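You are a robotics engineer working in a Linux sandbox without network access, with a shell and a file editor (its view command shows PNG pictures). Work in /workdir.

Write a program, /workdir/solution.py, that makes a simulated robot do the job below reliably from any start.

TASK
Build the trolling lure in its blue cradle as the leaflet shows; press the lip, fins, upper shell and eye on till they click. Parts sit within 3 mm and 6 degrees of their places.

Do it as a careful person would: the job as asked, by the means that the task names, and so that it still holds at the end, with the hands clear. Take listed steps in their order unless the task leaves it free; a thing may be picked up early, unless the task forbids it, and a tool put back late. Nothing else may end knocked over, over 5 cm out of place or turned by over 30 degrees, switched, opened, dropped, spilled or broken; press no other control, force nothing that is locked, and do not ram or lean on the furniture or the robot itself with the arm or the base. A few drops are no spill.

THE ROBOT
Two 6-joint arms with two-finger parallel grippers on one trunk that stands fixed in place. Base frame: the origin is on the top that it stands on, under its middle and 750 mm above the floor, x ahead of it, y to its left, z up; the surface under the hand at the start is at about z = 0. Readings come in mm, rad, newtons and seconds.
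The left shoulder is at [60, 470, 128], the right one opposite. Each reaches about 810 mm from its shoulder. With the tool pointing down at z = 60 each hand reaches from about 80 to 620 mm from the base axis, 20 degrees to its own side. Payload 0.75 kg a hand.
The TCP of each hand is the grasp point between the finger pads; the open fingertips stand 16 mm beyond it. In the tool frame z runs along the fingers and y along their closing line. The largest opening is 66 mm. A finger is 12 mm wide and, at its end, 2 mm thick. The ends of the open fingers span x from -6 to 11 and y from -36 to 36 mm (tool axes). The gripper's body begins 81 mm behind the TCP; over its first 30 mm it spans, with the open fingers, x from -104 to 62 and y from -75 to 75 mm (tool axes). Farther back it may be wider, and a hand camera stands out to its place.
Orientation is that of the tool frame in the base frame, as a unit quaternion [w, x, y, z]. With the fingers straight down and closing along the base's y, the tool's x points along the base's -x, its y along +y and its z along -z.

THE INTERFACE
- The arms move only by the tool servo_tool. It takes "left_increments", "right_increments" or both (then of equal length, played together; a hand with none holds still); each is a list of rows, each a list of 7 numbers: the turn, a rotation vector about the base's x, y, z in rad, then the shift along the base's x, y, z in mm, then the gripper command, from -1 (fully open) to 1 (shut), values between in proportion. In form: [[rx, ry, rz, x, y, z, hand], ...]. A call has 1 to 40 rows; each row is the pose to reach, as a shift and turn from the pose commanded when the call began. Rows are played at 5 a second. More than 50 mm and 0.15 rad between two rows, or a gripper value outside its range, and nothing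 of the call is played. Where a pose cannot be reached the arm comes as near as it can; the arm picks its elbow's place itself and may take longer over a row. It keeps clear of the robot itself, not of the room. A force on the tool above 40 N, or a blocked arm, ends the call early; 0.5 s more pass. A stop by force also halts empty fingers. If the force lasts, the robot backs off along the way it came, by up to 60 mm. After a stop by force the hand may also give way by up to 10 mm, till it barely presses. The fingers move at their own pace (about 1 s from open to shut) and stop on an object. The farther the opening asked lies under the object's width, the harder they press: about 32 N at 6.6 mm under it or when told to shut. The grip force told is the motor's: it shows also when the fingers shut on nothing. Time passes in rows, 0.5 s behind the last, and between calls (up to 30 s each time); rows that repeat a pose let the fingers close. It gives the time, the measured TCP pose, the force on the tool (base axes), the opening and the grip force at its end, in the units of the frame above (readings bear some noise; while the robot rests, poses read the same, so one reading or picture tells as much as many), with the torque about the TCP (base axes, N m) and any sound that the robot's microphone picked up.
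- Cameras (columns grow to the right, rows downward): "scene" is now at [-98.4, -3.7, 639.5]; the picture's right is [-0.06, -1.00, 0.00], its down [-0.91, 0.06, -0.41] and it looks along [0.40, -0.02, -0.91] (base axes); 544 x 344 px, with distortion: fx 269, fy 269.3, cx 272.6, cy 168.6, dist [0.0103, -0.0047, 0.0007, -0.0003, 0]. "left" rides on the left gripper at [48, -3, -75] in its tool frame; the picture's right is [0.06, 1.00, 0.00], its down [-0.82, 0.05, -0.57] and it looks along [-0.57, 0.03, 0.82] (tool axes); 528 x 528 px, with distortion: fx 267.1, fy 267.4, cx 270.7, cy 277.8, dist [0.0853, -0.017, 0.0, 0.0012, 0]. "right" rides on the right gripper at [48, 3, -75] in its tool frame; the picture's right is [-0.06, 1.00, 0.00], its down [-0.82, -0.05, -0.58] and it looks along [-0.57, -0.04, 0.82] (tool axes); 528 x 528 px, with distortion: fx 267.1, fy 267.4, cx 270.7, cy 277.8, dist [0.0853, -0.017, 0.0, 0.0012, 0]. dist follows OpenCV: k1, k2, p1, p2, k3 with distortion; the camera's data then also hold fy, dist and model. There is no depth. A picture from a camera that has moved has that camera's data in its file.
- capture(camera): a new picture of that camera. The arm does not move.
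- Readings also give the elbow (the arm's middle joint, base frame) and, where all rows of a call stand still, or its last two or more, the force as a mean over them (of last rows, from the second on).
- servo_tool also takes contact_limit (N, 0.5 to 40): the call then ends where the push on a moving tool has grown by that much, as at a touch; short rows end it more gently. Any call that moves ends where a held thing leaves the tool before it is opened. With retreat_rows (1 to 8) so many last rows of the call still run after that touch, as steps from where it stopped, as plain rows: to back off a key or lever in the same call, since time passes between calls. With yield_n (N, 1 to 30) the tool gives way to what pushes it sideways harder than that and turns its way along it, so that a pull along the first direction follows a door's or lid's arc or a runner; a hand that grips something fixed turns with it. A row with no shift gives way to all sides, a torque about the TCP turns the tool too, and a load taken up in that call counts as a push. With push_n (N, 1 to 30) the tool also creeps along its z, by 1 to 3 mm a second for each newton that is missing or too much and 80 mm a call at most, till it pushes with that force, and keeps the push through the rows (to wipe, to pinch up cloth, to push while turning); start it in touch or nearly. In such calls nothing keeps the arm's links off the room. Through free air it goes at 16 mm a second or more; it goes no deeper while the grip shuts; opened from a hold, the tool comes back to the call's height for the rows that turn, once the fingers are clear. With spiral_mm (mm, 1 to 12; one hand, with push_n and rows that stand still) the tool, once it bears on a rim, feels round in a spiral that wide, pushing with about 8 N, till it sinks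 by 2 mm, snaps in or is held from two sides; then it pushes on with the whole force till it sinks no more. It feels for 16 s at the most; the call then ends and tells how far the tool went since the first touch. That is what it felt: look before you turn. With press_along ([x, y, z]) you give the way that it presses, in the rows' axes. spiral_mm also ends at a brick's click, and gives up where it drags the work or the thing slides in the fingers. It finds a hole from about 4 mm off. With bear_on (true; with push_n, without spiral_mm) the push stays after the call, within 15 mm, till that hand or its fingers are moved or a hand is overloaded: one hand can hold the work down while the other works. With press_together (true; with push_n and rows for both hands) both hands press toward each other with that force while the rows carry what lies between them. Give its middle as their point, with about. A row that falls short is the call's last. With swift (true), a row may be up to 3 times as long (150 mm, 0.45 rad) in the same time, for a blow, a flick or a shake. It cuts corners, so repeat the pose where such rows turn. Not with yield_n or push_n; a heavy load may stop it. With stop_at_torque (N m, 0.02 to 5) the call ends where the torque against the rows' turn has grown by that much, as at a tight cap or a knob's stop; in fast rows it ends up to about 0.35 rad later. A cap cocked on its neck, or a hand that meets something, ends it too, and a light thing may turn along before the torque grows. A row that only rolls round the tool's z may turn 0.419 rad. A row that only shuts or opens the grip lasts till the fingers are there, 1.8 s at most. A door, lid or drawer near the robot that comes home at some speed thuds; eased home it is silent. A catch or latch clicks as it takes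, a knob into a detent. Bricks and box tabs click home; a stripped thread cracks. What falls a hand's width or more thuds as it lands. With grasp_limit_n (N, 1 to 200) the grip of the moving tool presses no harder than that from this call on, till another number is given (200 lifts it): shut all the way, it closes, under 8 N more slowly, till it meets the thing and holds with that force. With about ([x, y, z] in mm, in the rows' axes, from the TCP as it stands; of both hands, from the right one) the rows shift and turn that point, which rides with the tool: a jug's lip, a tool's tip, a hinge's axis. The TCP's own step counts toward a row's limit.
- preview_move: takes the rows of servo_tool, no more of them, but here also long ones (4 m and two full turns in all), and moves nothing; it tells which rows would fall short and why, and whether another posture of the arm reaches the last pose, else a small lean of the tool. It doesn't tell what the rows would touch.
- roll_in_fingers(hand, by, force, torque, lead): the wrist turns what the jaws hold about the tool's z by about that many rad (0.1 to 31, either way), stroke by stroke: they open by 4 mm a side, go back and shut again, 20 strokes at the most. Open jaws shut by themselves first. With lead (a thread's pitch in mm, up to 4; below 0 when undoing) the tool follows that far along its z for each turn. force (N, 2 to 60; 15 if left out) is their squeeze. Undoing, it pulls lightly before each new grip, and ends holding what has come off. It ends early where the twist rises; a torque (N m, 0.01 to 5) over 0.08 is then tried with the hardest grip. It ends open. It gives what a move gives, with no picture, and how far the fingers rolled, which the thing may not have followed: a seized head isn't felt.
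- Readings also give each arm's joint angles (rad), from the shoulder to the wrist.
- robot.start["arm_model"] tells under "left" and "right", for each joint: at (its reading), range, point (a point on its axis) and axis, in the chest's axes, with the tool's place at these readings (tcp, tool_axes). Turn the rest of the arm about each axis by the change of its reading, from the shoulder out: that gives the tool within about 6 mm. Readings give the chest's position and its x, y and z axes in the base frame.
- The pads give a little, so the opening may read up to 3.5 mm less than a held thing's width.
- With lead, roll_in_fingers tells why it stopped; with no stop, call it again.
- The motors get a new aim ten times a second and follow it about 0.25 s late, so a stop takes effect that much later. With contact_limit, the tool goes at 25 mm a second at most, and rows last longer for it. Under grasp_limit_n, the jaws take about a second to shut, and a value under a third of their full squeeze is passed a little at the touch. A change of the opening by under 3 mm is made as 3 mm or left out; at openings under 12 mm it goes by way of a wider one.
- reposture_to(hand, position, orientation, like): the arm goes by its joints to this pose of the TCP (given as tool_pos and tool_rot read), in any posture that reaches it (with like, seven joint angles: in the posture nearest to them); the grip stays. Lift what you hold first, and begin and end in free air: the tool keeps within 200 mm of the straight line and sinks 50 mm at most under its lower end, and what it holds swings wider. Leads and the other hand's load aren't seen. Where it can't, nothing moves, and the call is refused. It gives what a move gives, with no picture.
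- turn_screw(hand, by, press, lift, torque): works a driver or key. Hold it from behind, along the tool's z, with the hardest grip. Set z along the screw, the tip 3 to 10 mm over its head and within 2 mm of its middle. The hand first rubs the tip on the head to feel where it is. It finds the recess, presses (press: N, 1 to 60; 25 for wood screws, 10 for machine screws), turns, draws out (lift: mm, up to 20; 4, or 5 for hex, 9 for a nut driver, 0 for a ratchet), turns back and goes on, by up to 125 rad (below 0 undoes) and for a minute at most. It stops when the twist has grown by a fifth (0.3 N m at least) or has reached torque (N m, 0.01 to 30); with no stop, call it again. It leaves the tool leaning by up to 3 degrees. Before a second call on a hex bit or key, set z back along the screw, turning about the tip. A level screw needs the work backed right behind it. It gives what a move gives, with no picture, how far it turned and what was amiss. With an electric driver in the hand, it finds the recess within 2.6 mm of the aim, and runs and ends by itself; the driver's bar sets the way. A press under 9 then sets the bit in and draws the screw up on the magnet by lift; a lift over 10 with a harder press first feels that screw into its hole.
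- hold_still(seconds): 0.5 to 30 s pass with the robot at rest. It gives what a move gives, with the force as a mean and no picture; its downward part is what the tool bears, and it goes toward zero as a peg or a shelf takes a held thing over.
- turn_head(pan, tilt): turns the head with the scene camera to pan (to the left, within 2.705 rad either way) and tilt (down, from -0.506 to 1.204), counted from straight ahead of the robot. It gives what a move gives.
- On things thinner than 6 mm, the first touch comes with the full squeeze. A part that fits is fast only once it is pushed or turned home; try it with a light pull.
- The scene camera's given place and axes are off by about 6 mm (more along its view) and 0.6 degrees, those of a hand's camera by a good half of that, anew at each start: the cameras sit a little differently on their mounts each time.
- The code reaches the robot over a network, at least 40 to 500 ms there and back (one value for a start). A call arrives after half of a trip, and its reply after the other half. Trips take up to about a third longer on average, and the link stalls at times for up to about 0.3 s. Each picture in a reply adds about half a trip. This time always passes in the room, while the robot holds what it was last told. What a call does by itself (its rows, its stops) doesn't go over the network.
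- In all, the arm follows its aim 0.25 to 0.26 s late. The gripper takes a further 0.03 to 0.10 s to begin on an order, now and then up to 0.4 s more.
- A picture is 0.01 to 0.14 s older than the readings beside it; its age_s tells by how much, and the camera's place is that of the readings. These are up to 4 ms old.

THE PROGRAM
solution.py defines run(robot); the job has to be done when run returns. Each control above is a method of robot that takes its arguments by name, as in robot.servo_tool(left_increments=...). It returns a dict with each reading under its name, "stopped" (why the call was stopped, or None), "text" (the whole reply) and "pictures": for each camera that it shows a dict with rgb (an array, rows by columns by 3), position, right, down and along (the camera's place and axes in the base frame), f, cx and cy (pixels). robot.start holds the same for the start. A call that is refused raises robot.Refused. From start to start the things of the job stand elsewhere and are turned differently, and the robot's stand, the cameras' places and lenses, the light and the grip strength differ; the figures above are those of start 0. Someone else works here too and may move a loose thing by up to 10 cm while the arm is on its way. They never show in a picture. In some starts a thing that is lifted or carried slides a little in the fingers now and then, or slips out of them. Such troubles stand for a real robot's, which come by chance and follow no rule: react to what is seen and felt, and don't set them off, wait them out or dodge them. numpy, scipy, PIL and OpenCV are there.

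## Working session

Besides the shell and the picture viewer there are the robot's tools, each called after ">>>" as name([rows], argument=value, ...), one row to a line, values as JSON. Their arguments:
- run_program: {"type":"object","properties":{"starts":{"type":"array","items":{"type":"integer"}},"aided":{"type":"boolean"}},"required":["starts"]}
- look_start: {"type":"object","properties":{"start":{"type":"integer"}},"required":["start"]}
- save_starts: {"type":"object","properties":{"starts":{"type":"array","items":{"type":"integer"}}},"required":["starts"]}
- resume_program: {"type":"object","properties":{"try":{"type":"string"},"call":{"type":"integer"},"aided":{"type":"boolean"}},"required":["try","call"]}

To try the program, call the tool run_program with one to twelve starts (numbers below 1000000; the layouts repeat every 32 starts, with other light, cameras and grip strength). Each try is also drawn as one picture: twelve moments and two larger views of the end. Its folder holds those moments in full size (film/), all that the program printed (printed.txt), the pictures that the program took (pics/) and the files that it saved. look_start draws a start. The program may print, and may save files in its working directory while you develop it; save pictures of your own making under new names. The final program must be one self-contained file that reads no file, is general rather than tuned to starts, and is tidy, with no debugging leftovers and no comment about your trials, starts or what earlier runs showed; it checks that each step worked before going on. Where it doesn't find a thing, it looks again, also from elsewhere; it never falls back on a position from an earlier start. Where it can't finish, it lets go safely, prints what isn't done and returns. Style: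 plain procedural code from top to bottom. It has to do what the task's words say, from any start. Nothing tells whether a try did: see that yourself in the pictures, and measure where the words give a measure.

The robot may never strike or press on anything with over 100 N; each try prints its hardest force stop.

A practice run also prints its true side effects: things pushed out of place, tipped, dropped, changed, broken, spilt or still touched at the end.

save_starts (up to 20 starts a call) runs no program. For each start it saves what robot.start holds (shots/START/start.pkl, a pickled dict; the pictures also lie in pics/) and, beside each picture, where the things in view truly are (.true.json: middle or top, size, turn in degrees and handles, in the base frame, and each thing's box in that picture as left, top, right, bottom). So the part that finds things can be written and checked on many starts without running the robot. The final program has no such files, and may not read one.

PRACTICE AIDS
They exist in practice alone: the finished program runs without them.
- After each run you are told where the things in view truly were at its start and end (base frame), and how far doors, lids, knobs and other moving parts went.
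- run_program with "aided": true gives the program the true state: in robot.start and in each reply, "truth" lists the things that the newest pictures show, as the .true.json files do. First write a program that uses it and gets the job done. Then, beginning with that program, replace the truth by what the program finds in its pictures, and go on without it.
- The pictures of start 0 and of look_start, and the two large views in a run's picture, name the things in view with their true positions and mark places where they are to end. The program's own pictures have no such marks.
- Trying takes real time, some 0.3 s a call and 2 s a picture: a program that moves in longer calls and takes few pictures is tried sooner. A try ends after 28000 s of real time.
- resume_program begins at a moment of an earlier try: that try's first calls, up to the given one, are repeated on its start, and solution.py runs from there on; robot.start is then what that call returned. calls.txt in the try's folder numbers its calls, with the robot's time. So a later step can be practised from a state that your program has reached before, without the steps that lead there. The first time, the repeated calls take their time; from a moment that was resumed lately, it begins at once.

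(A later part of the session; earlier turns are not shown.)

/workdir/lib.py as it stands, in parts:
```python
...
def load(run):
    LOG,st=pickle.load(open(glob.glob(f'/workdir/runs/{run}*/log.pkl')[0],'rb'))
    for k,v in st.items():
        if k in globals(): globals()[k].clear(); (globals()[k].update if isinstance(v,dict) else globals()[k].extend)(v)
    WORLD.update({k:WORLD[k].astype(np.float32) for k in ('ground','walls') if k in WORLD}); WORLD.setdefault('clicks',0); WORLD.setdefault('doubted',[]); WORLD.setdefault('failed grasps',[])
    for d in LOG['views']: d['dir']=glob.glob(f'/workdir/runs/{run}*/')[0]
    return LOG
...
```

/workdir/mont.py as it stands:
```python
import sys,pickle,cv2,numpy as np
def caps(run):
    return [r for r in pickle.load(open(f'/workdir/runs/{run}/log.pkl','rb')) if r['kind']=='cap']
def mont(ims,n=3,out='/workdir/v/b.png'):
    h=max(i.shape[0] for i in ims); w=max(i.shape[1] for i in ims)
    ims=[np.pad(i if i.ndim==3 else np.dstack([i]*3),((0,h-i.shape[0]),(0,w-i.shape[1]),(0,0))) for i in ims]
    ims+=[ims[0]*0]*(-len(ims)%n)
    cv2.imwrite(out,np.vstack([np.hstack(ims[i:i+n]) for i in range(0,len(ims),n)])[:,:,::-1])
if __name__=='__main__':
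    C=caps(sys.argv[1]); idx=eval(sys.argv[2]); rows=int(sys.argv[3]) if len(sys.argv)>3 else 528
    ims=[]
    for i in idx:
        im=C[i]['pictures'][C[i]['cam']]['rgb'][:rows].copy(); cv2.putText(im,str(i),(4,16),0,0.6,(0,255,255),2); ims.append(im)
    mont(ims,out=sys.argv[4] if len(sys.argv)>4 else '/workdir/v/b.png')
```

```bash
cd /workdir; cat src/i_job.py; cat exp.py harness.py build.py ed.py sm.py
```

```text
# ---------------------------------------------------------------- looking round

# Where the left hand takes its first pictures: place, turn about z and lean. The right one mirrors them.
FIRST_LOOKS = [(-10, 200, 135, 0, 0), (-30, 140, 115, -70, 0), (-40, 230, 95, 60, 0), (40, 160, 85, -130, 0),
               (-60, 210, 80, 0, 20)]
SURVEY = [(-100, 30), (70, 30), (70, 130), (-100, 130), (-100, 230), (70, 230), (70, 330), (-100, 330)]


def look_at(robot, hand, place, distance, along=-UP):
    """A list with a view of a place, or an empty one if the hand cannot see it."""
    T = viewpoint(hand, place, distance, along)
    return [look(robot, hand)] if T is not None and travel(robot, hand, T) else []


def survey(robot):
    """Finds the kit, calibrates the arms on it and finds the parts; tells whether there is a kit."""
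    meet_arms(robot)
    mat = find_mat(robot.start['pictures']['scene'])
    for pan in (0.0, 0.2, -0.2):
        if mat is None:
            note_reply(robot.turn_head(pan=pan, tilt=1.15))
            mat = find_mat(robot.capture(camera='scene')['pictures']['scene'])
    if mat is None:
        return False
    for hand in HANDS:
        ARMS[hand]['base'] = inverse(mat)
    map_room(inverse(mat))
    for hand in HANDS:
        park(robot, hand)
    views = []
    for hand, side in zip(HANDS, (1, -1)):
        own = []
        for x, y, z, yaw, lean in FIRST_LOOKS:
            T = pose((x, side * y, z), spin(2, np.radians(side * yaw)) @ spin(1, np.radians(lean)) @ DOWN)
            if joint_room(hand, T) > 0 and travel(robot, hand, T):
                own.append(look(robot, hand))
        for x, y in SURVEY:
            own += look_at(robot, hand, (x, side * y, MAT_TOP), 200)
        park(robot, hand)
        for width in (66, 20):
            open_to(robot, hand, width)
            slide(robot, hand, (0, 0, 0), hold=2)
            measure_fingers(look(robot, hand), hand)
        ARMS[hand]['grip'] = -1.0
        learn_grey(hand, own)
        views += own
    leaflet = find_leaflet(views)
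    if leaflet is not None:
        map_room(inverse(mat), leaflet @ pose((-4, 0, 0)), LEAFLET_HALF + 15)
    find_parts(views)
    find_parts(views, thorough=True)
    return True


def search(robot, kind, around, widely=True):
    """Looks for a missing part: near a place first, then all over the table."""
    rings = [] if around is None else [[around[:2]], around[:2] + box((-60, 60), (-60, 60), 0)[:, :2]]
    rings += [box(np.arange(-150, 130, 90), np.arange(0, 400, 95) * side, 0)[:, :2] for side in (1, -1) if widely]
    before, views = missing()[kind], []
    for ring in rings:
        for x, y in ring:
            hand = min(HANDS, key=lambda hand: np.linalg.norm(shoulder(hand) - (x, y, 0)))
            for dy in (-0.3, 0.3) if len(ring) == 1 else (0,):
                views += look_at(robot, hand, (x, y, MAT_TOP), 160, (0, dy, -1))
        for thorough in (False, True)[:2 if views else 0]:
            find_parts(views, np.mean(ring, axis=0), np.ptp(ring, axis=0) / 2 + 90, [kind], thorough)
            trace('search', kind, len(views), thorough, missing())
            if missing().get(kind, 0) < before:
                return True
    if widely:
        find_parts(views, wanted=[kind], least=0.7)
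    return missing().get(kind, 0) < before


# ---------------------------------------------------------------- the job

ORDER = ('lower shell', 'lead', 'brass', 'ball', 'swivel', 'lip', 'belly fin', 'back fin', 'tail fin', 'upper shell', 'eye')


def forget(part):
    """Takes a part off the list of those whose place is known; gives where it last was."""
    PARTS[:] = [other for other in PARTS if other is not part]
    return middle(part['kind'], part['pose'])


def finish(robot, hand, part, clicks):
    """Checks a part that was let go in its seat, and presses it home if it is still to click; tells whether it is done."""
    for attempt in range(3):
        views = lure_is_home(robot)
        if views is None or part is not lure() and not sits(part, views):
            return False
        if part['kind'] not in CLICKING or WORLD['clicks'] > clicks:
            return True
        if attempt < 2:
            poke(robot, hand, part, clicks)
    trace('unclicked')
    return True


def assemble(robot, kind, seat):
    """One step of the leaflet; tells whether it worked."""
    last, patience = None, 9
    for _ in range(8):
        if not any(part['kind'] == kind and part['seat'] is None for part in PARTS) and not search(robot, kind, last):
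            return False
        goal = seat_pose(kind, seat)
        plan, part = min(((plan_for(part, goal, patience), part) for part in PARTS
                          if part['kind'] == kind and part['seat'] is None), key=lambda pair: pair[0]['price'])
        trace('plan', plan['hand'], part, plan['rest'] is not None, plan['price'])
        if np.isfinite(plan['price']) and inspect(robot, part, plan):
            plan, clicks = plan_for(part, goal, patience, [plan['hand']]), WORLD['clicks']
            if not np.isfinite(plan['price']):
                continue
            if take(robot, part, plan):
                if plan['rest'] is not None:
                    put_down(robot, part, plan['rest'])
                    patience += 6
                elif put_in(robot, part, seat) and finish(robot, plan['hand'], part, clicks):
                    return True
        last = forget(part)
        search(robot, kind, last, False)
    return False


def run(robot):
    steps = [(kind, seat) for kind in ORDER for seat in range(len(SEATS.get(kind, [0])))]
    if survey(robot):
        while steps and assemble(robot, *steps[0]):
            steps.pop(0)
        for hand in HANDS:
            park(robot, hand)
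    print('Not done: ' + ', '.join(kind for kind, _ in steps) if steps else 'The lure is built.')
import traceback
def report(kind, seat):
    part = [p for p in PARTS if p['kind'] == kind and p['seat'] == seat]
    if not part or not LOG['truth']: return
    t, s = true_at(kind, middle(kind, part[0]['pose'])), true_at('lower shell', np.zeros(3))
    trace('TRUE', t and (t['centre'].round(1), t['yaw'], t['tilt']), s and (s['centre'].round(1), s['yaw'], s['tilt']))
def steps(robot, first=('lower shell', 0), last=None):
    todo = [(kind, seat) for kind in ORDER for seat in range(len(SEATS.get(kind, [0])))]
    for kind, seat in todo[todo.index(first):todo.index(last) + 1 if last else None]:
        LOG['tag'] = (kind, seat); trace('=====', kind, seat); mark('%s%d' % (kind, seat))
        try: ok = assemble(robot, kind, seat); report(kind, seat)
        except Exception as e:
            ok = False; open('errors.txt', 'a').write(traceback.format_exc()); print('EXC', repr(e)[:60], end='; ')
            for p in held_parts(): p['hand'] = None
        if not ok: print(kind, 'FAILED', end='; ')
        save()
        if not ok and kind == 'lower shell': return
    for h in HANDS: park(robot, h)
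def experiment(robot):
    LOG['tag'] = 'survey'
    survey(robot); mark('cal'); print('missing', missing())
    steps(robot)
import gzip, pickle, time, glob, os
np.set_printoptions(precision=2, suppress=True, linewidth=190)
LOG = {'calls': [], 'views': [], 'truth': None, 'n': 0, 't': 0, 'marks': []}
class Rec:
    def __init__(s, r):
        s.r = r; s.start = r.start; s.Refused = r.Refused; LOG['truth'] = r.start.get('truth'); LOG['truth0'] = LOG['truth']
        LOG['all'] = {}
    def __getattr__(s, name):
        f = getattr(s.r, name)
        def call(**k):
            rep = f(**k); LOG['n'] += 1; LOG['t'] = rep.get('t', LOG['t']); LOG['last'] = rep
            extra = {a: b for a, b in rep.items() if not a.startswith(('left', 'right', 'chest', 'head', 'text', 'truth', 'pictures', 'taken', 'stops so far', 'stopped in')) and a != 't' and b is not None}
            if extra: trace('reply', *[str(b)[:75] for b in extra.values()])
            if rep.get('truth'): LOG['truth'] = rep['truth']
            LOG['calls'].append((LOG['n'], name, {a: (b if not a.endswith('increments') else (a[0], len(b), b[-1])) for a, b in k.items()},
                                 {a: b for a, b in rep.items() if a not in ('pictures', 'truth')}))
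            return rep
        return call
_look = look
def look(robot, hand, *a, **k):
    v = _look(robot, hand, *a, **k)
    LOG['views'].append(dict({a: b for a, b in v.items() if not (isinstance(b, np.ndarray) and b.size > 1000)}, n=LOG['n'], truth=LOG['truth'], tag=LOG.get('tag'),
                             tools={h: tool(h) for h in HANDS}, widths={h: ARMS[h]['width'] for h in HANDS}, qs={h: ARMS[h]['q'] for h in HANDS},
                             parts=[dict(p) for p in PARTS]))
    os.makedirs('views', exist_ok=True); cv2.imwrite('views/%d.png' % LOG['n'], v['rgb'][:, :, ::-1], [cv2.IMWRITE_PNG_COMPRESSION, 1])
    return v
STATE = ('ARMS', 'PARTS', 'WORLD')
def slim(): return dict(ARMS=ARMS, PARTS=PARTS, WORLD={k: (v.astype(np.float16) if k in ('ground', 'walls') else v) for k, v in WORLD.items()})
def fat():
    for k in ('ground', 'walls'): WORLD[k] = WORLD[k].astype(np.float32)
def save():
    LOG.pop('last', None)
    pickle.dump((LOG, slim()), open('log.pkl', 'wb'))
def mark(name):
    pickle.dump((slim(), LOG['n'], LOG.get('offset')), gzip.open('mark_%s.pkl' % name, 'wb', 1))
    trace('MARK', name, round(LOG['t']))
def restore(run, name):
    st, LOG['n'], LOG['offset'] = pickle.load(gzip.open('/workdir/runs/%s/mark_%s.pkl' % (run, name), 'rb'))
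    for k, v in st.items(): globals()[k].clear(); (globals()[k].update if isinstance(v, dict) else globals()[k].extend)(v)
    fat()
def truth(name=None):
    if LOG.get('offset') is None:
        LOG['offset'] = np.array([t for t in LOG['truth0'] if t['name'] == 'upper lure shell'][0]['centre']) - [100, -140, 30]
    return [dict(t, centre=np.array(t['centre']) - LOG['offset']) for t in LOG['truth'] if name is None or name in t['name']]
def down(x, y, z, yaw=0, pitch=0, roll=0):
    return pose((x, y, z), spin(2, np.radians(yaw)) @ spin(1, np.radians(pitch)) @ spin(0, np.radians(roll)) @ DOWN)
def run(robot):
    robot = Rec(robot); t0 = time.time()
    try: experiment(robot)
    finally:
        save(); print('calls', LOG['n'], 'pics', len(LOG['views']), 'sim t', round(LOG['t']), 'real', round(time.time() - t0), 'cpu', round(time.process_time()))
def txt(r,h):
    skip=('left_','right_','left j','right j','chest','head','t:','truth')
    return 'w%.1f g%.0f F%s | '%(r[h+'_gripper_width'],r[h+'_grasp_force'],np.round(r[h+'_ft_force']))+' '.join(l for l in r['text'].split('\n') if not l.startswith(skip))[:420]
def ps(T): return '%s r%s'%(T[:3,3].round(1),np.degrees(turn_vector(T[:3,:3])).round(1))
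def tt(name): return ['%s y%d t%d'%(t['centre'].astype(int),t['yaw'],t['tilt']) for t in truth(name)]

def fmt(x):
    if isinstance(x, dict) and 'kind' in x: return '%s@%s s%.2f' % (x['kind'], middle(x['kind'], x['pose']).round(1), x['score'])
    if isinstance(x, np.ndarray) and x.shape == (4, 4): return ps(x)
    if isinstance(x, np.ndarray) and x.shape == (6,): return '%s r%s' % (x[3:].round(1), np.degrees(x[:3]).round(1))
    if isinstance(x, float): return '%.2f' % x
    return str(x)
def trace(what, *a):
    if what == 'at': a = (a[0], gap(a[1], tool(a[0])), 'lean %d' % np.degrees(np.arccos(-a[1][2, 2])), a[2])
    if what == 'lifted': a = (ARMS[a[0]]['width'],)
    if what == 'held': a = (displacement(a[1], a[0]), a[2])
    line = '%d %s %s' % (LOG['n'], what, ' '.join(fmt(x) for x in a))
    open('trace.txt', 'a').write(' '.join(line.split()) + '\n')
def true_at(kind, c):
    t = [t for t in truth() if KIND.get(t['name']) == kind]
    return min(t, key=lambda t: np.linalg.norm(t['centre'] - c)) if t else None
KIND={'lower lure shell':'lower shell','upper lure shell':'upper shell','lead ballast weight':'lead','brass ballast weight':'brass','rattle ball':'ball','hook swivel':'swivel','diving lip':'lip','tail fin':'tail fin','back fin':'back fin','belly fin':'belly fin','lure eye':'eye'}
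def restore_at(robot, run, n):
    L, st = pickle.load(open('/workdir/runs/%s/log.pkl' % run, 'rb'))
    for k, v in st.items(): globals()[k].clear(); (globals()[k].update if isinstance(v, dict) else globals()[k].extend)(v)
    PARTS[:] = [d for d in L['views'] if d['n'] <= n][-1]['parts']
    LOG['n'], LOG['offset'] = n, L.get('offset')
    r = [c[3] for c in L['calls'] if c[0] <= n and 't' in c[3]][-1]
    for h in HANDS:
        inc = [c[2][h + '_increments'] for c in L['calls'] if c[0] <= n and h + '_increments' in c[2]][-1]
        ARMS[h].update(grip=inc[2][6], slack=np.zeros(6), q=backward(h, read_pose(r, h)))
    fat()
    note_reply(r)
import glob,sys
def source(): return ''.join(open(f).read() for f in sorted(glob.glob('/workdir/src/*.py')))
if __name__=='__main__':
    if len(sys.argv)>1:   # dev: python3 build.py exp.py
        open('/workdir/solution.py','w').write(source()+'\n\n'+open('/workdir/harness.py').read()+'\n\n'+open(sys.argv[1]).read())
    else: open('/workdir/solution.py','w').write(source())
    compile(open('/workdir/solution.py').read(),'solution.py','exec')
def sub(f,a,b):
    f='/workdir/'+(f if '.' in f else __import__('glob').glob('/workdir/src/%s_*.py'%f)[0][9:]); s=open(f).read(); assert s.count(a)==1,(f,s.count(a),a); open(f,'w').write(s.replace(a,b))
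def fn(f,name,new):
    """replace top-level function `name` (up to the next top-level statement) by new text ('' deletes)"""
    import re
    f='/workdir/'+(f if '.' in f else __import__('glob').glob('/workdir/src/%s_*.py'%f)[0][9:]); s=open(f).read()
    m=re.search(r'^def %s\(.*?(?=^\S|\Z)'%name,s,re.S|re.M) if False else None
    a=s.index('def %s('%name); assert a==0 or s[a-1]=='\n'; m=re.compile(r'^\S',re.M).search(s,s.index('\n',a)+1); b=m.start() if m else len(s)
    open(f,'w').write(s[:a]+(new.strip('\n')+('\n\n\n' if m else '\n') if new else '')+s[b:])
import sys,glob,re
# sm.py run [kinds regex] [only-odd]: one line per step
pat=sys.argv[2] if len(sys.argv)>2 else '.'
odd=len(sys.argv)>3
for f in sorted(glob.glob('/workdir/runs/%s*/trace.txt'%sys.argv[1])):
    s=open(f).read(); name=f.split('/')[-2].split('start')[1]
    for blk in re.split(r'(?m)^(?=\d+ =====)',s)[1:]:
        L=[l.split(' ',2) for l in blk.strip().split('\n')]
        if not re.search(pat,L[0][2]): continue
        o=[name,L[0][0],L[0][2]+':']; cnt={}
        for i,l in enumerate(L[1:],1):
            w=l[1]; a=l[2] if len(l)>2 else ''; nx=L[i+1][1] if i+1<len(L) else ''; cnt[w]=cnt.get(w,0)+1
            num=re.findall(r'-?\d+\.?\d*(?:e-?\d+)?|inf',a)
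            if w=='plan': o.append(a[0].upper()+('r' if 'True' in a else '')+num[-1][:3])
            elif w=='lifted': o.append('w'+num[0][:-1]+'@'+l[0])
            elif w=='miss': o.append('m') if o[-1][0]!='m' else o.append(o.pop()+'m')
            elif w=='low': o.append('h%.1f'%float(num[2]))
            elif w=='felt': o.append('f%.1f'%float(num[2]))
            elif w=='reply': o.append('<'+a.replace('the force on the tool passed i','F').replace('the held thing left the tool','LEFT').replace(' ','')[:14]+'>')
            elif w=='press' and nx!='press': o.append('p'+num[0])
            elif w=='seat': o.append('seat[%s %s %s|%d]%s/%s'%(*num[:3],max(abs(float(x)) for x in num[3:6]),num[6][1:],num[7][:3]))
            elif w=='search': o.append('S') if o[-1][0]!='S' else o.append(o.pop()+'S')
            elif w=='confirm': 
                if float(num[-1])<.33: o.append('c'+num[-1][1:])
            elif w=='poke': o.append('POKE%.1f'%float(num[2]))
            elif w=='TRUE': o.append('T'+re.sub(r'array|[()\[\] ]|\.0|\.(?=[,\]])','',a.split(') (')[0]))
            elif w not in('low','held','lure','watch','at','MARK','press','rock','shut','rested'): o.append('{'+w+' '+a[:40]+'}')
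        if odd and cnt.get('plan')==1 and cnt.get('low')==1 and cnt.get('seat')==1 and not any(k in cnt for k in('felt','poke','search','reseat')) and cnt.get('miss',0)<4: continue
        print(' '.join(o))
```

```bash
cd /workdir; cat t40.py; python3 t40.py 023 | cut -c1-260 | head -12; cat lib.py
```

```text
exec(open('lib.py').read())
import re
for f in sorted(glob.glob('runs/%s_start*'%sys.argv[1])):
    L=load(f[5:]); prev=-9
    for c in L['calls']:
        m=re.search(r'(\w+) hand out of reach.*?\(row \d+: (.*?);',c[3].get('text',''))
        if m:
            h=m.group(1); T=read_pose(c[3],h)
            if c[0]-prev>3: print(f[-2:],c[0],h,m.group(2),T[:3,3].round(),'x',T[:3,0].round(2),'z',T[:3,2].round(2),backward(h,T).round(2))
            prev=c[0]
32 677 right the arm would meet the robot's body [ 38. -66. 243.] x [ 0.55 -0.82  0.16] z [ 0.24 -0.02 -0.97] [ 1.74  0.39  1.09 -0.24  1.72 -0.46]
33 309 left the arm would meet the robot's body [107. 350.  77.] x [-0.62  0.6   0.51] z [-0.06  0.61 -0.79] [-1.33  0.08  2.21  0.09  1.5  -0.49]
33 915 left the arm would meet the robot's body [188. 384.  84.] x [-0.08  0.98  0.2 ] z [-0.1   0.19 -0.98] [-0.7  -0.22  2.31  0.09  1.26  0.75]
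34 823 left the arm would meet the robot's body [64. 38. 96.] x [ 0.45 -0.87  0.22] z [-0.   -0.25 -0.97] [-1.56  0.37  1.63 -0.01  0.9   2.69]
34 941 left the arm would meet the robot's body [121. 347.  74.] x [-0.53  0.71  0.46] z [-0.41  0.27 -0.87] [-0.89 -0.03  2.27 -0.15  1.4   0.07]
34 950 left the arm would meet the robot's body [64. 40. 97.] x [ 0.46 -0.86  0.21] z [ 0.   -0.24 -0.97] [-1.56  0.36  1.63  0.    0.9   2.67]
36 821 right the arm would meet the robot's body [ 245. -370.   49.] x [-0.23  0.82  0.52] z [ 0.11  0.56 -0.82] [-0.07 -0.14  2.53  0.83  0.86  0.72]
40 335 left the arm is stretched [264. -58.  97.] x [-1.    0.03  0.05] z [-0.05  0.06 -1.  ] [-1.19  1.25  0.09 -0.03  1.88 -1.17]
41 294 left the arm would meet the robot's body [218. 387.  22.] x [-0.09 -0.95  0.31] z [-0.02 -0.31 -0.95] [-0.12 -0.13  2.52 -0.46  0.79 -1.27]
41 324 left the arm would meet the robot's body [215. 378.  23.] x [ 0.04  0.95 -0.31] z [ 0.   -0.31 -0.95] [-0.2  -0.16  2.54 -0.45  0.75  1.75]
43 825 left the arm would meet the robot's body [160.   5. 106.] x [0.74 0.57 0.35] z [ 0.6  -0.33 -0.73] [-1.62  0.47  1.62  0.91  0.89  0.46]
43 860 left the arm would meet the robot's body [160.   4. 108.] x [0.74 0.57 0.35] z [ 0.6  -0.34 -0.73] [-1.62  0.47  1.62  0.91  0.89  0.45]
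import glob,pickle,time,sys,os,json
for _f in sorted(glob.glob('/workdir/src/*.py')): exec(compile(open(_f).read(),_f,'exec'))
from mont import mont
np.set_printoptions(precision=2,suppress=True,linewidth=190)
def dots(view,P,s=1,im=None,c=(0,255,255),gamma=1):
    if im is None: im=cv2.resize((255*(view['rgb']/255.)**gamma).astype(np.uint8),None,fx=s,fy=s,interpolation=cv2.INTER_CUBIC)
    for u in project(view,np.asarray(P,float)):
        if (np.abs(u)<900).all(): cv2.circle(im,tuple(((u+.5)*s-.5).round().astype(int)),1 if s>1 else 0,c,-1)
    return im
def load(run):
    LOG,st=pickle.load(open(glob.glob(f'/workdir/runs/{run}*/log.pkl')[0],'rb'))
    for k,v in st.items():
        if k in globals(): globals()[k].clear(); (globals()[k].update if isinstance(v,dict) else globals()[k].extend)(v)
    WORLD.update({k:WORLD[k].astype(np.float32) for k in ('ground','walls') if k in WORLD}); WORLD.setdefault('clicks',0); WORLD.setdefault('doubted',[]); WORLD.setdefault('failed grasps',[])
    for d in LOG['views']: d['dir']=glob.glob(f'/workdir/runs/{run}*/')[0]
    return LOG
def view_of(d):
    rgb=cv2.imdecode(d['jpg'],1) if 'jpg' in d else np.ascontiguousarray(cv2.imread(d['dir']+'views/%d.png'%d['n'])[:,:,::-1]); v=dict(d); v.update(glint=make_view(dict(rgb=rgb,f=1,cx=0,cy=0),None)['glint'],rgb=rgb,free=np.ones(rgb.shape[:2],np.uint8),smooth=cv2.GaussianBlur(rgb.astype(np.uint16)*64,(0,0),0.7))
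    mask_fingers(v,d['widths'][d['hand']]); o=OTHER[d['hand']]
    for b in hand_blocks(d['widths'][o]): blot(v['free'],v,carry(d['tools'][o],b),5)
    return v
def label(im,t):
    im=np.ascontiguousarray(im); cv2.putText(im,str(t),(4,16),0,0.55,(0,255,255),2); return im
def down(x, y, z, yaw=0, pitch=0, roll=0):
    return pose((x, y, z), spin(2, np.radians(yaw)) @ spin(1, np.radians(pitch)) @ spin(0, np.radians(roll)) @ DOWN)
def rect(v,T,a0,a1,b0,b1,s,grid=10,gamma=.6):
    """ortho onto plane z=0 of frame T; a=T.x to the right, b=T.y up"""
    a=np.arange(a0,a1,1/s); b=np.arange(b1,b0,-1/s); A,B=np.meshgrid(a,b); P=carry(T,np.stack([A,B,0*A],-1).reshape(-1,3))
    uv=project(v,P).reshape(*A.shape,2).astype(np.float32); im=cv2.remap((255*(v['rgb']/255.)**gamma).astype(np.uint8),uv,None,cv2.INTER_CUBIC)
    if grid: gridon(im,a0,a1,b0,b1,s,grid)
    return im
def gridon(im,a0,a1,b0,b1,s,grid):
    for x in np.arange(np.ceil(a0/grid)*grid,a1,grid):
        cv2.putText(im,str(int(x)),(int((x-a0)*s)-8,10),0,.38,(0,255,255),1)
        for y in np.arange(np.ceil(b0/grid)*grid,b1,grid): cv2.circle(im,(int(round((x-a0)*s)),int(round((b1-y)*s))),1,(0,255,255),-1)
    for y in np.arange(np.ceil(b0/grid)*grid,b1,grid): cv2.putText(im,str(int(y)),(0,int((b1-y)*s)+4),0,.38,(0,255,255),1)
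def crop(v,kind,T,r=None,size=300,gamma=.7,also=()):
    P=np.vstack(SHAPES[kind][0]); uv=project(v,carry(T,P)); c=(uv.max(0)+uv.min(0))/2; r=r or max((uv.max(0)-uv.min(0)).max()*.62,22); s=size/2/r
    im=cv2.warpAffine((255*(v['rgb']/255.)**gamma).astype(np.uint8),np.array([[s,0,size/2-s*c[0]],[0,s,size/2-s*c[1]]]),(size,size),flags=cv2.INTER_CUBIC)
    for k,TT,col in [(kind,T,(0,255,255))]+[(a,b,(255,0,255)) for a,b in also]:
        for u in silhouette(k,v,TT)[1]: cv2.circle(im,tuple(((u-c)*s+size/2).round().astype(int).clip(-999,999)),1,col,-1)
    return im
def ps(T): return '%s r%s'%(T[:3,3].round(1),np.degrees(turn_vector(T[:3,:3])).round(1))
KIND={'lower lure shell':'lower shell','upper lure shell':'upper shell','lead ballast weight':'lead','brass ballast weight':'brass','rattle ball':'ball','hook swivel':'swivel','diving lip':'lip','tail fin':'tail fin','back fin':'back fin','belly fin':'belly fin','lure eye':'eye'}
def survey(s):
    L=load('01[67]_start%d'%s); off=np.array([t for t in L['truth0'] if t['name']=='upper lure shell'][0]['centre'])-[100,-140,30]
    th=[]
    for d in L['views'][::-1]:
        for t in d['truth']:
            c=np.array(t['centre'])-off
            if t['name'] in KIND and not any(k==KIND[t['name']] and (np.linalg.norm(c-p)<4 or k not in('lead','brass','ball','swivel')) for k,p,_ in th): th.append((KIND[t['name']],c,t))
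    return [view_of(d) for d in L['views'] if d['tag']!='fingers'],th

def trace(*a): pass
```

```bash
cd /workdir; grep -c unclicked runs/023_*/trace.txt | tr '\n' ' '; cat > /tmp/a.py <<'E'
exec(open('lib.py').read())
import collections
C=collections.Counter()
for f in sorted(glob.glob('runs/023_start*')):
    L=load(f[5:])
    for c in L['calls']:
        if c[3].get('heard'): C[(c[1],c[3]['heard'])]+=1
        if c[1]=='capture': C[('keys',tuple(c[3].keys()))]+=1
print(C)
L=load('023_start41'); print([c[3]['text'] for c in L['calls'] if c[0]==294][0][-900:]); print([list(c[3]) for c in L['calls'] if c[0]==294][0])
E
python3 /tmp/a.py; python3 sm.py 023_start3[45] 'tail|ball|lead|swivel' odd; cat hv.py t7.py
```

```text
runs/023_start32/trace.txt:0 runs/023_start33/trace.txt:0 runs/023_start34/trace.txt:1 runs/023_start35/trace.txt:1 runs/023_start36/trace.txt:0 runs/023_start37/trace.txt:0 runs/023_start38/trace.txt:0 runs/023_start39/trace.txt:0 runs/023_start40/trace.txt:0 runs/023_start41/trace.txt:0 runs/023_start43/trace.txt:0 runs/023_start45/trace.txt:0 Counter({('keys', ('stopped', 'text', 'taken')): 2886, ('servo_tool', 'snap'): 64, ('servo_tool', 'pop'): 2, ('servo_tool', 'snap, snap'): 2})
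ool_rot: [-0.116, -0.665, 0.729, -0.109]
left_ft_force: [0.9, 0.8, 2.7]
left_wrist_torque: [-0.01, 0.11, -0.06]
left_gripper_width: 20.3
left_grasp_force: 0.1
left_joint angles: [0.122, -0.33, 0.0, 2.721, 0.459, 0.789, 1.269]
left_elbow: [19.1, 475.0, 431.0]
left hand out of reach, approached as far as the arm can: row 1 (row 1: the arm would meet the robot's body; short by 3.0 mm and 0.0 rad)
right_tool_pos: [269.7, -360.3, 202.3]
right_tool_rot: [0.005, -0.225, 0.974, 0.024]
right_ft_force: [1.9, 0.8, 0.8]
right_wrist_torque: [0.03, 0.07, 0.03]
right_gripper_width: 65.9
right_grasp_force: 0.1
right_joint angles: [0.445, -0.415, 0.0, 2.068, 0.044, 1.468, -0.014]
right_elbow: [-0.2, -499.2, 427.2]
left joints allow a turn about the tool's z of: [0.0, -0.349]
chest position: [-0.2, -0.0, 128.1]
chest axes: [[1.0, 0.0, 0.0], [0.0, 1.0, 0.0], [0.0, 0.0, 1.0]]
head pan, tilt: [-0.094, 1.201]
['stopped', 'text', 't', 'left_tool_pos', 'left_tool_rot', 'left_ft_force', 'left_wrist_torque', 'left_gripper_width', 'left_grasp_force', 'left_joint angles', 'left_elbow', 'left hand out of reach, approached as far as the arm can', 'right_tool_pos', 'right_tool_rot', 'right_ft_force', 'right_wrist_torque', 'right_gripper_width', 'right_grasp_force', 'right_joint angles', 'right_elbow', "left joints allow a turn about the tool's z of", 'chest position', 'chest axes', 'head pan, tilt']
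34 277 ball 0: L0.1 w10.2@292 mmmm h3.5 seat[0.8 -0.1 0.1|0].75/1.0 T-61,63,44,92,3
34 329 ball 1: L0.6 w10.2@350 mmmm h3.2 seat[0.5 -0.7 -0.2|0].55/1.0 T-60,37,44,-91,6
34 711 tail fin 0: R0.3 w0.0@722 S R0.4 c.20 S R0.4 c.15 SSSSSSSSSSSS R0.5 c.07 SSSSSSSSSSSS
35 115 lead 0: L0.1 w11.4@136 mmmmm h9.4 <stoppedinrow3(> f3.6 seat[-0.1 1.7 -1.3|1].41/1.0 T-82,45,49,27,50
35 428 swivel 0: L1.3 w16.9@442 S L2.1 w8.6@467 mmm h3.0 seat[0.4 0.1 0.2|1].53/0.9 T-69,104,44,90,0
35 499 swivel 1: L8.4 w8.6@524 mmmm h1.7 seat[-0.2 0.3 0.2|2].57/0.9 T-95,66,44,180,3
35 558 swivel 2: L19. w8.6@579 mmmm h1.2 seat[0. 0.3 -0.2|1].59/0.9 T-89,-49,44,179,0
# hv.py size mm run.start:call[:count] ... crops round the held part (or the part of the tag) at the last looks before call, with the pose fitted from them
exec(open('lib.py').read())
size=int(sys.argv[1]); R=float(sys.argv[2]); ims=[]
for a in sys.argv[3:]:
    run,n,*c=a.split(':'); L=load(run.replace('.','_start')); V=[d for d in L['views'] if d['n']<=int(n)][-int(c[0] if c else 2):]
    for d in V:
        v=view_of(d); PARTS[:]=d['parts']
        held=[p for p in PARTS if p['hand']]
        cand=[p for p in PARTS if p['kind']==d['tag'][0]] or [p for e in L['views'] if e['n']<=d['n'] for p in e['parts'] if p['kind']==d['tag'][0]][-1:]
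        p=(held or [min(cand,key=lambda p:np.linalg.norm(p['pose'][:3,3]-d['tools'][d['hand']][:3,3]))])[0]
        top=([q for q in PARTS if q['kind']=='upper shell' and q['seat']==0] or [lure()])[0]
        r=R*267/np.linalg.norm(v['pose'][:3,3]-p['pose'][:3,3])
        ims.append(label(crop(views_on(p,[v])[0],p['kind'],p['pose'],r=r,size=size,also=[(top['kind'],top['pose'])]*(top is not p)),'%s:%d %s'%(run[-2:],d['n'],d['hand'][0])))
mont(ims,1560//size)
from lib import *
def prep(s):
    V,th=survey(s); map_room(ARMS['left']['base']); PARTS.clear()
    for h in HANDS: learn_grey(h,[v for v in V if v['hand']==h])
    return V,th
if __name__=='__main__':
  _acc=accept; ALL=[]
  def accept(found,least): ALL.extend(found); _acc(found,least)
  for s in eval(sys.argv[1]):
    V,th=prep(s); t=time.time(); ALL.clear()
    Lf=find_leaflet(V)
    if Lf is not None: map_room(ARMS['left']['base'],Lf@pose((-4,0,0)),225)
    find_parts(V); m0=missing(); find_parts(V,thorough=True); o=[m0 or '']
    for p in PARTS:
        e=min([np.linalg.norm(middle(p['kind'],p['pose'])-c) for k,c,_ in th if k==p['kind']]+[99])
        if p['kind'] not in('swivel','lower shell','upper shell') or e>3: o.append('%s%d%s'%(p['kind'][:3],100*p['score'],'/%.1f'%e if p['kind']=='ball' and e<6 else '' if e<2.6 else '(%.0f)'%e if e<6 else '(BAD%s)'%middle(p['kind'],p['pose']).astype(int)))
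    bad=sorted([p for p in ALL if min(np.linalg.norm(middle(p['kind'],p['pose'])-c)-(RADII[k] if k==p['kind'] else 0) for k,c,_ in th)>0 and not any(p is q for q in PARTS) and all(apart(p,q) for q in PARTS)],key=lambda p:-p['score']/SURE[p['kind']])
    print(s,'%.0fs'%(time.time()-t),None if Lf is None else Lf[:2,3].astype(int),*o,missing() or '','| next',*['%s%d%s'%(p['kind'][:2],100*p['score'],middle(p['kind'],p['pose']).astype(int)) for p in bad[:1]])
```

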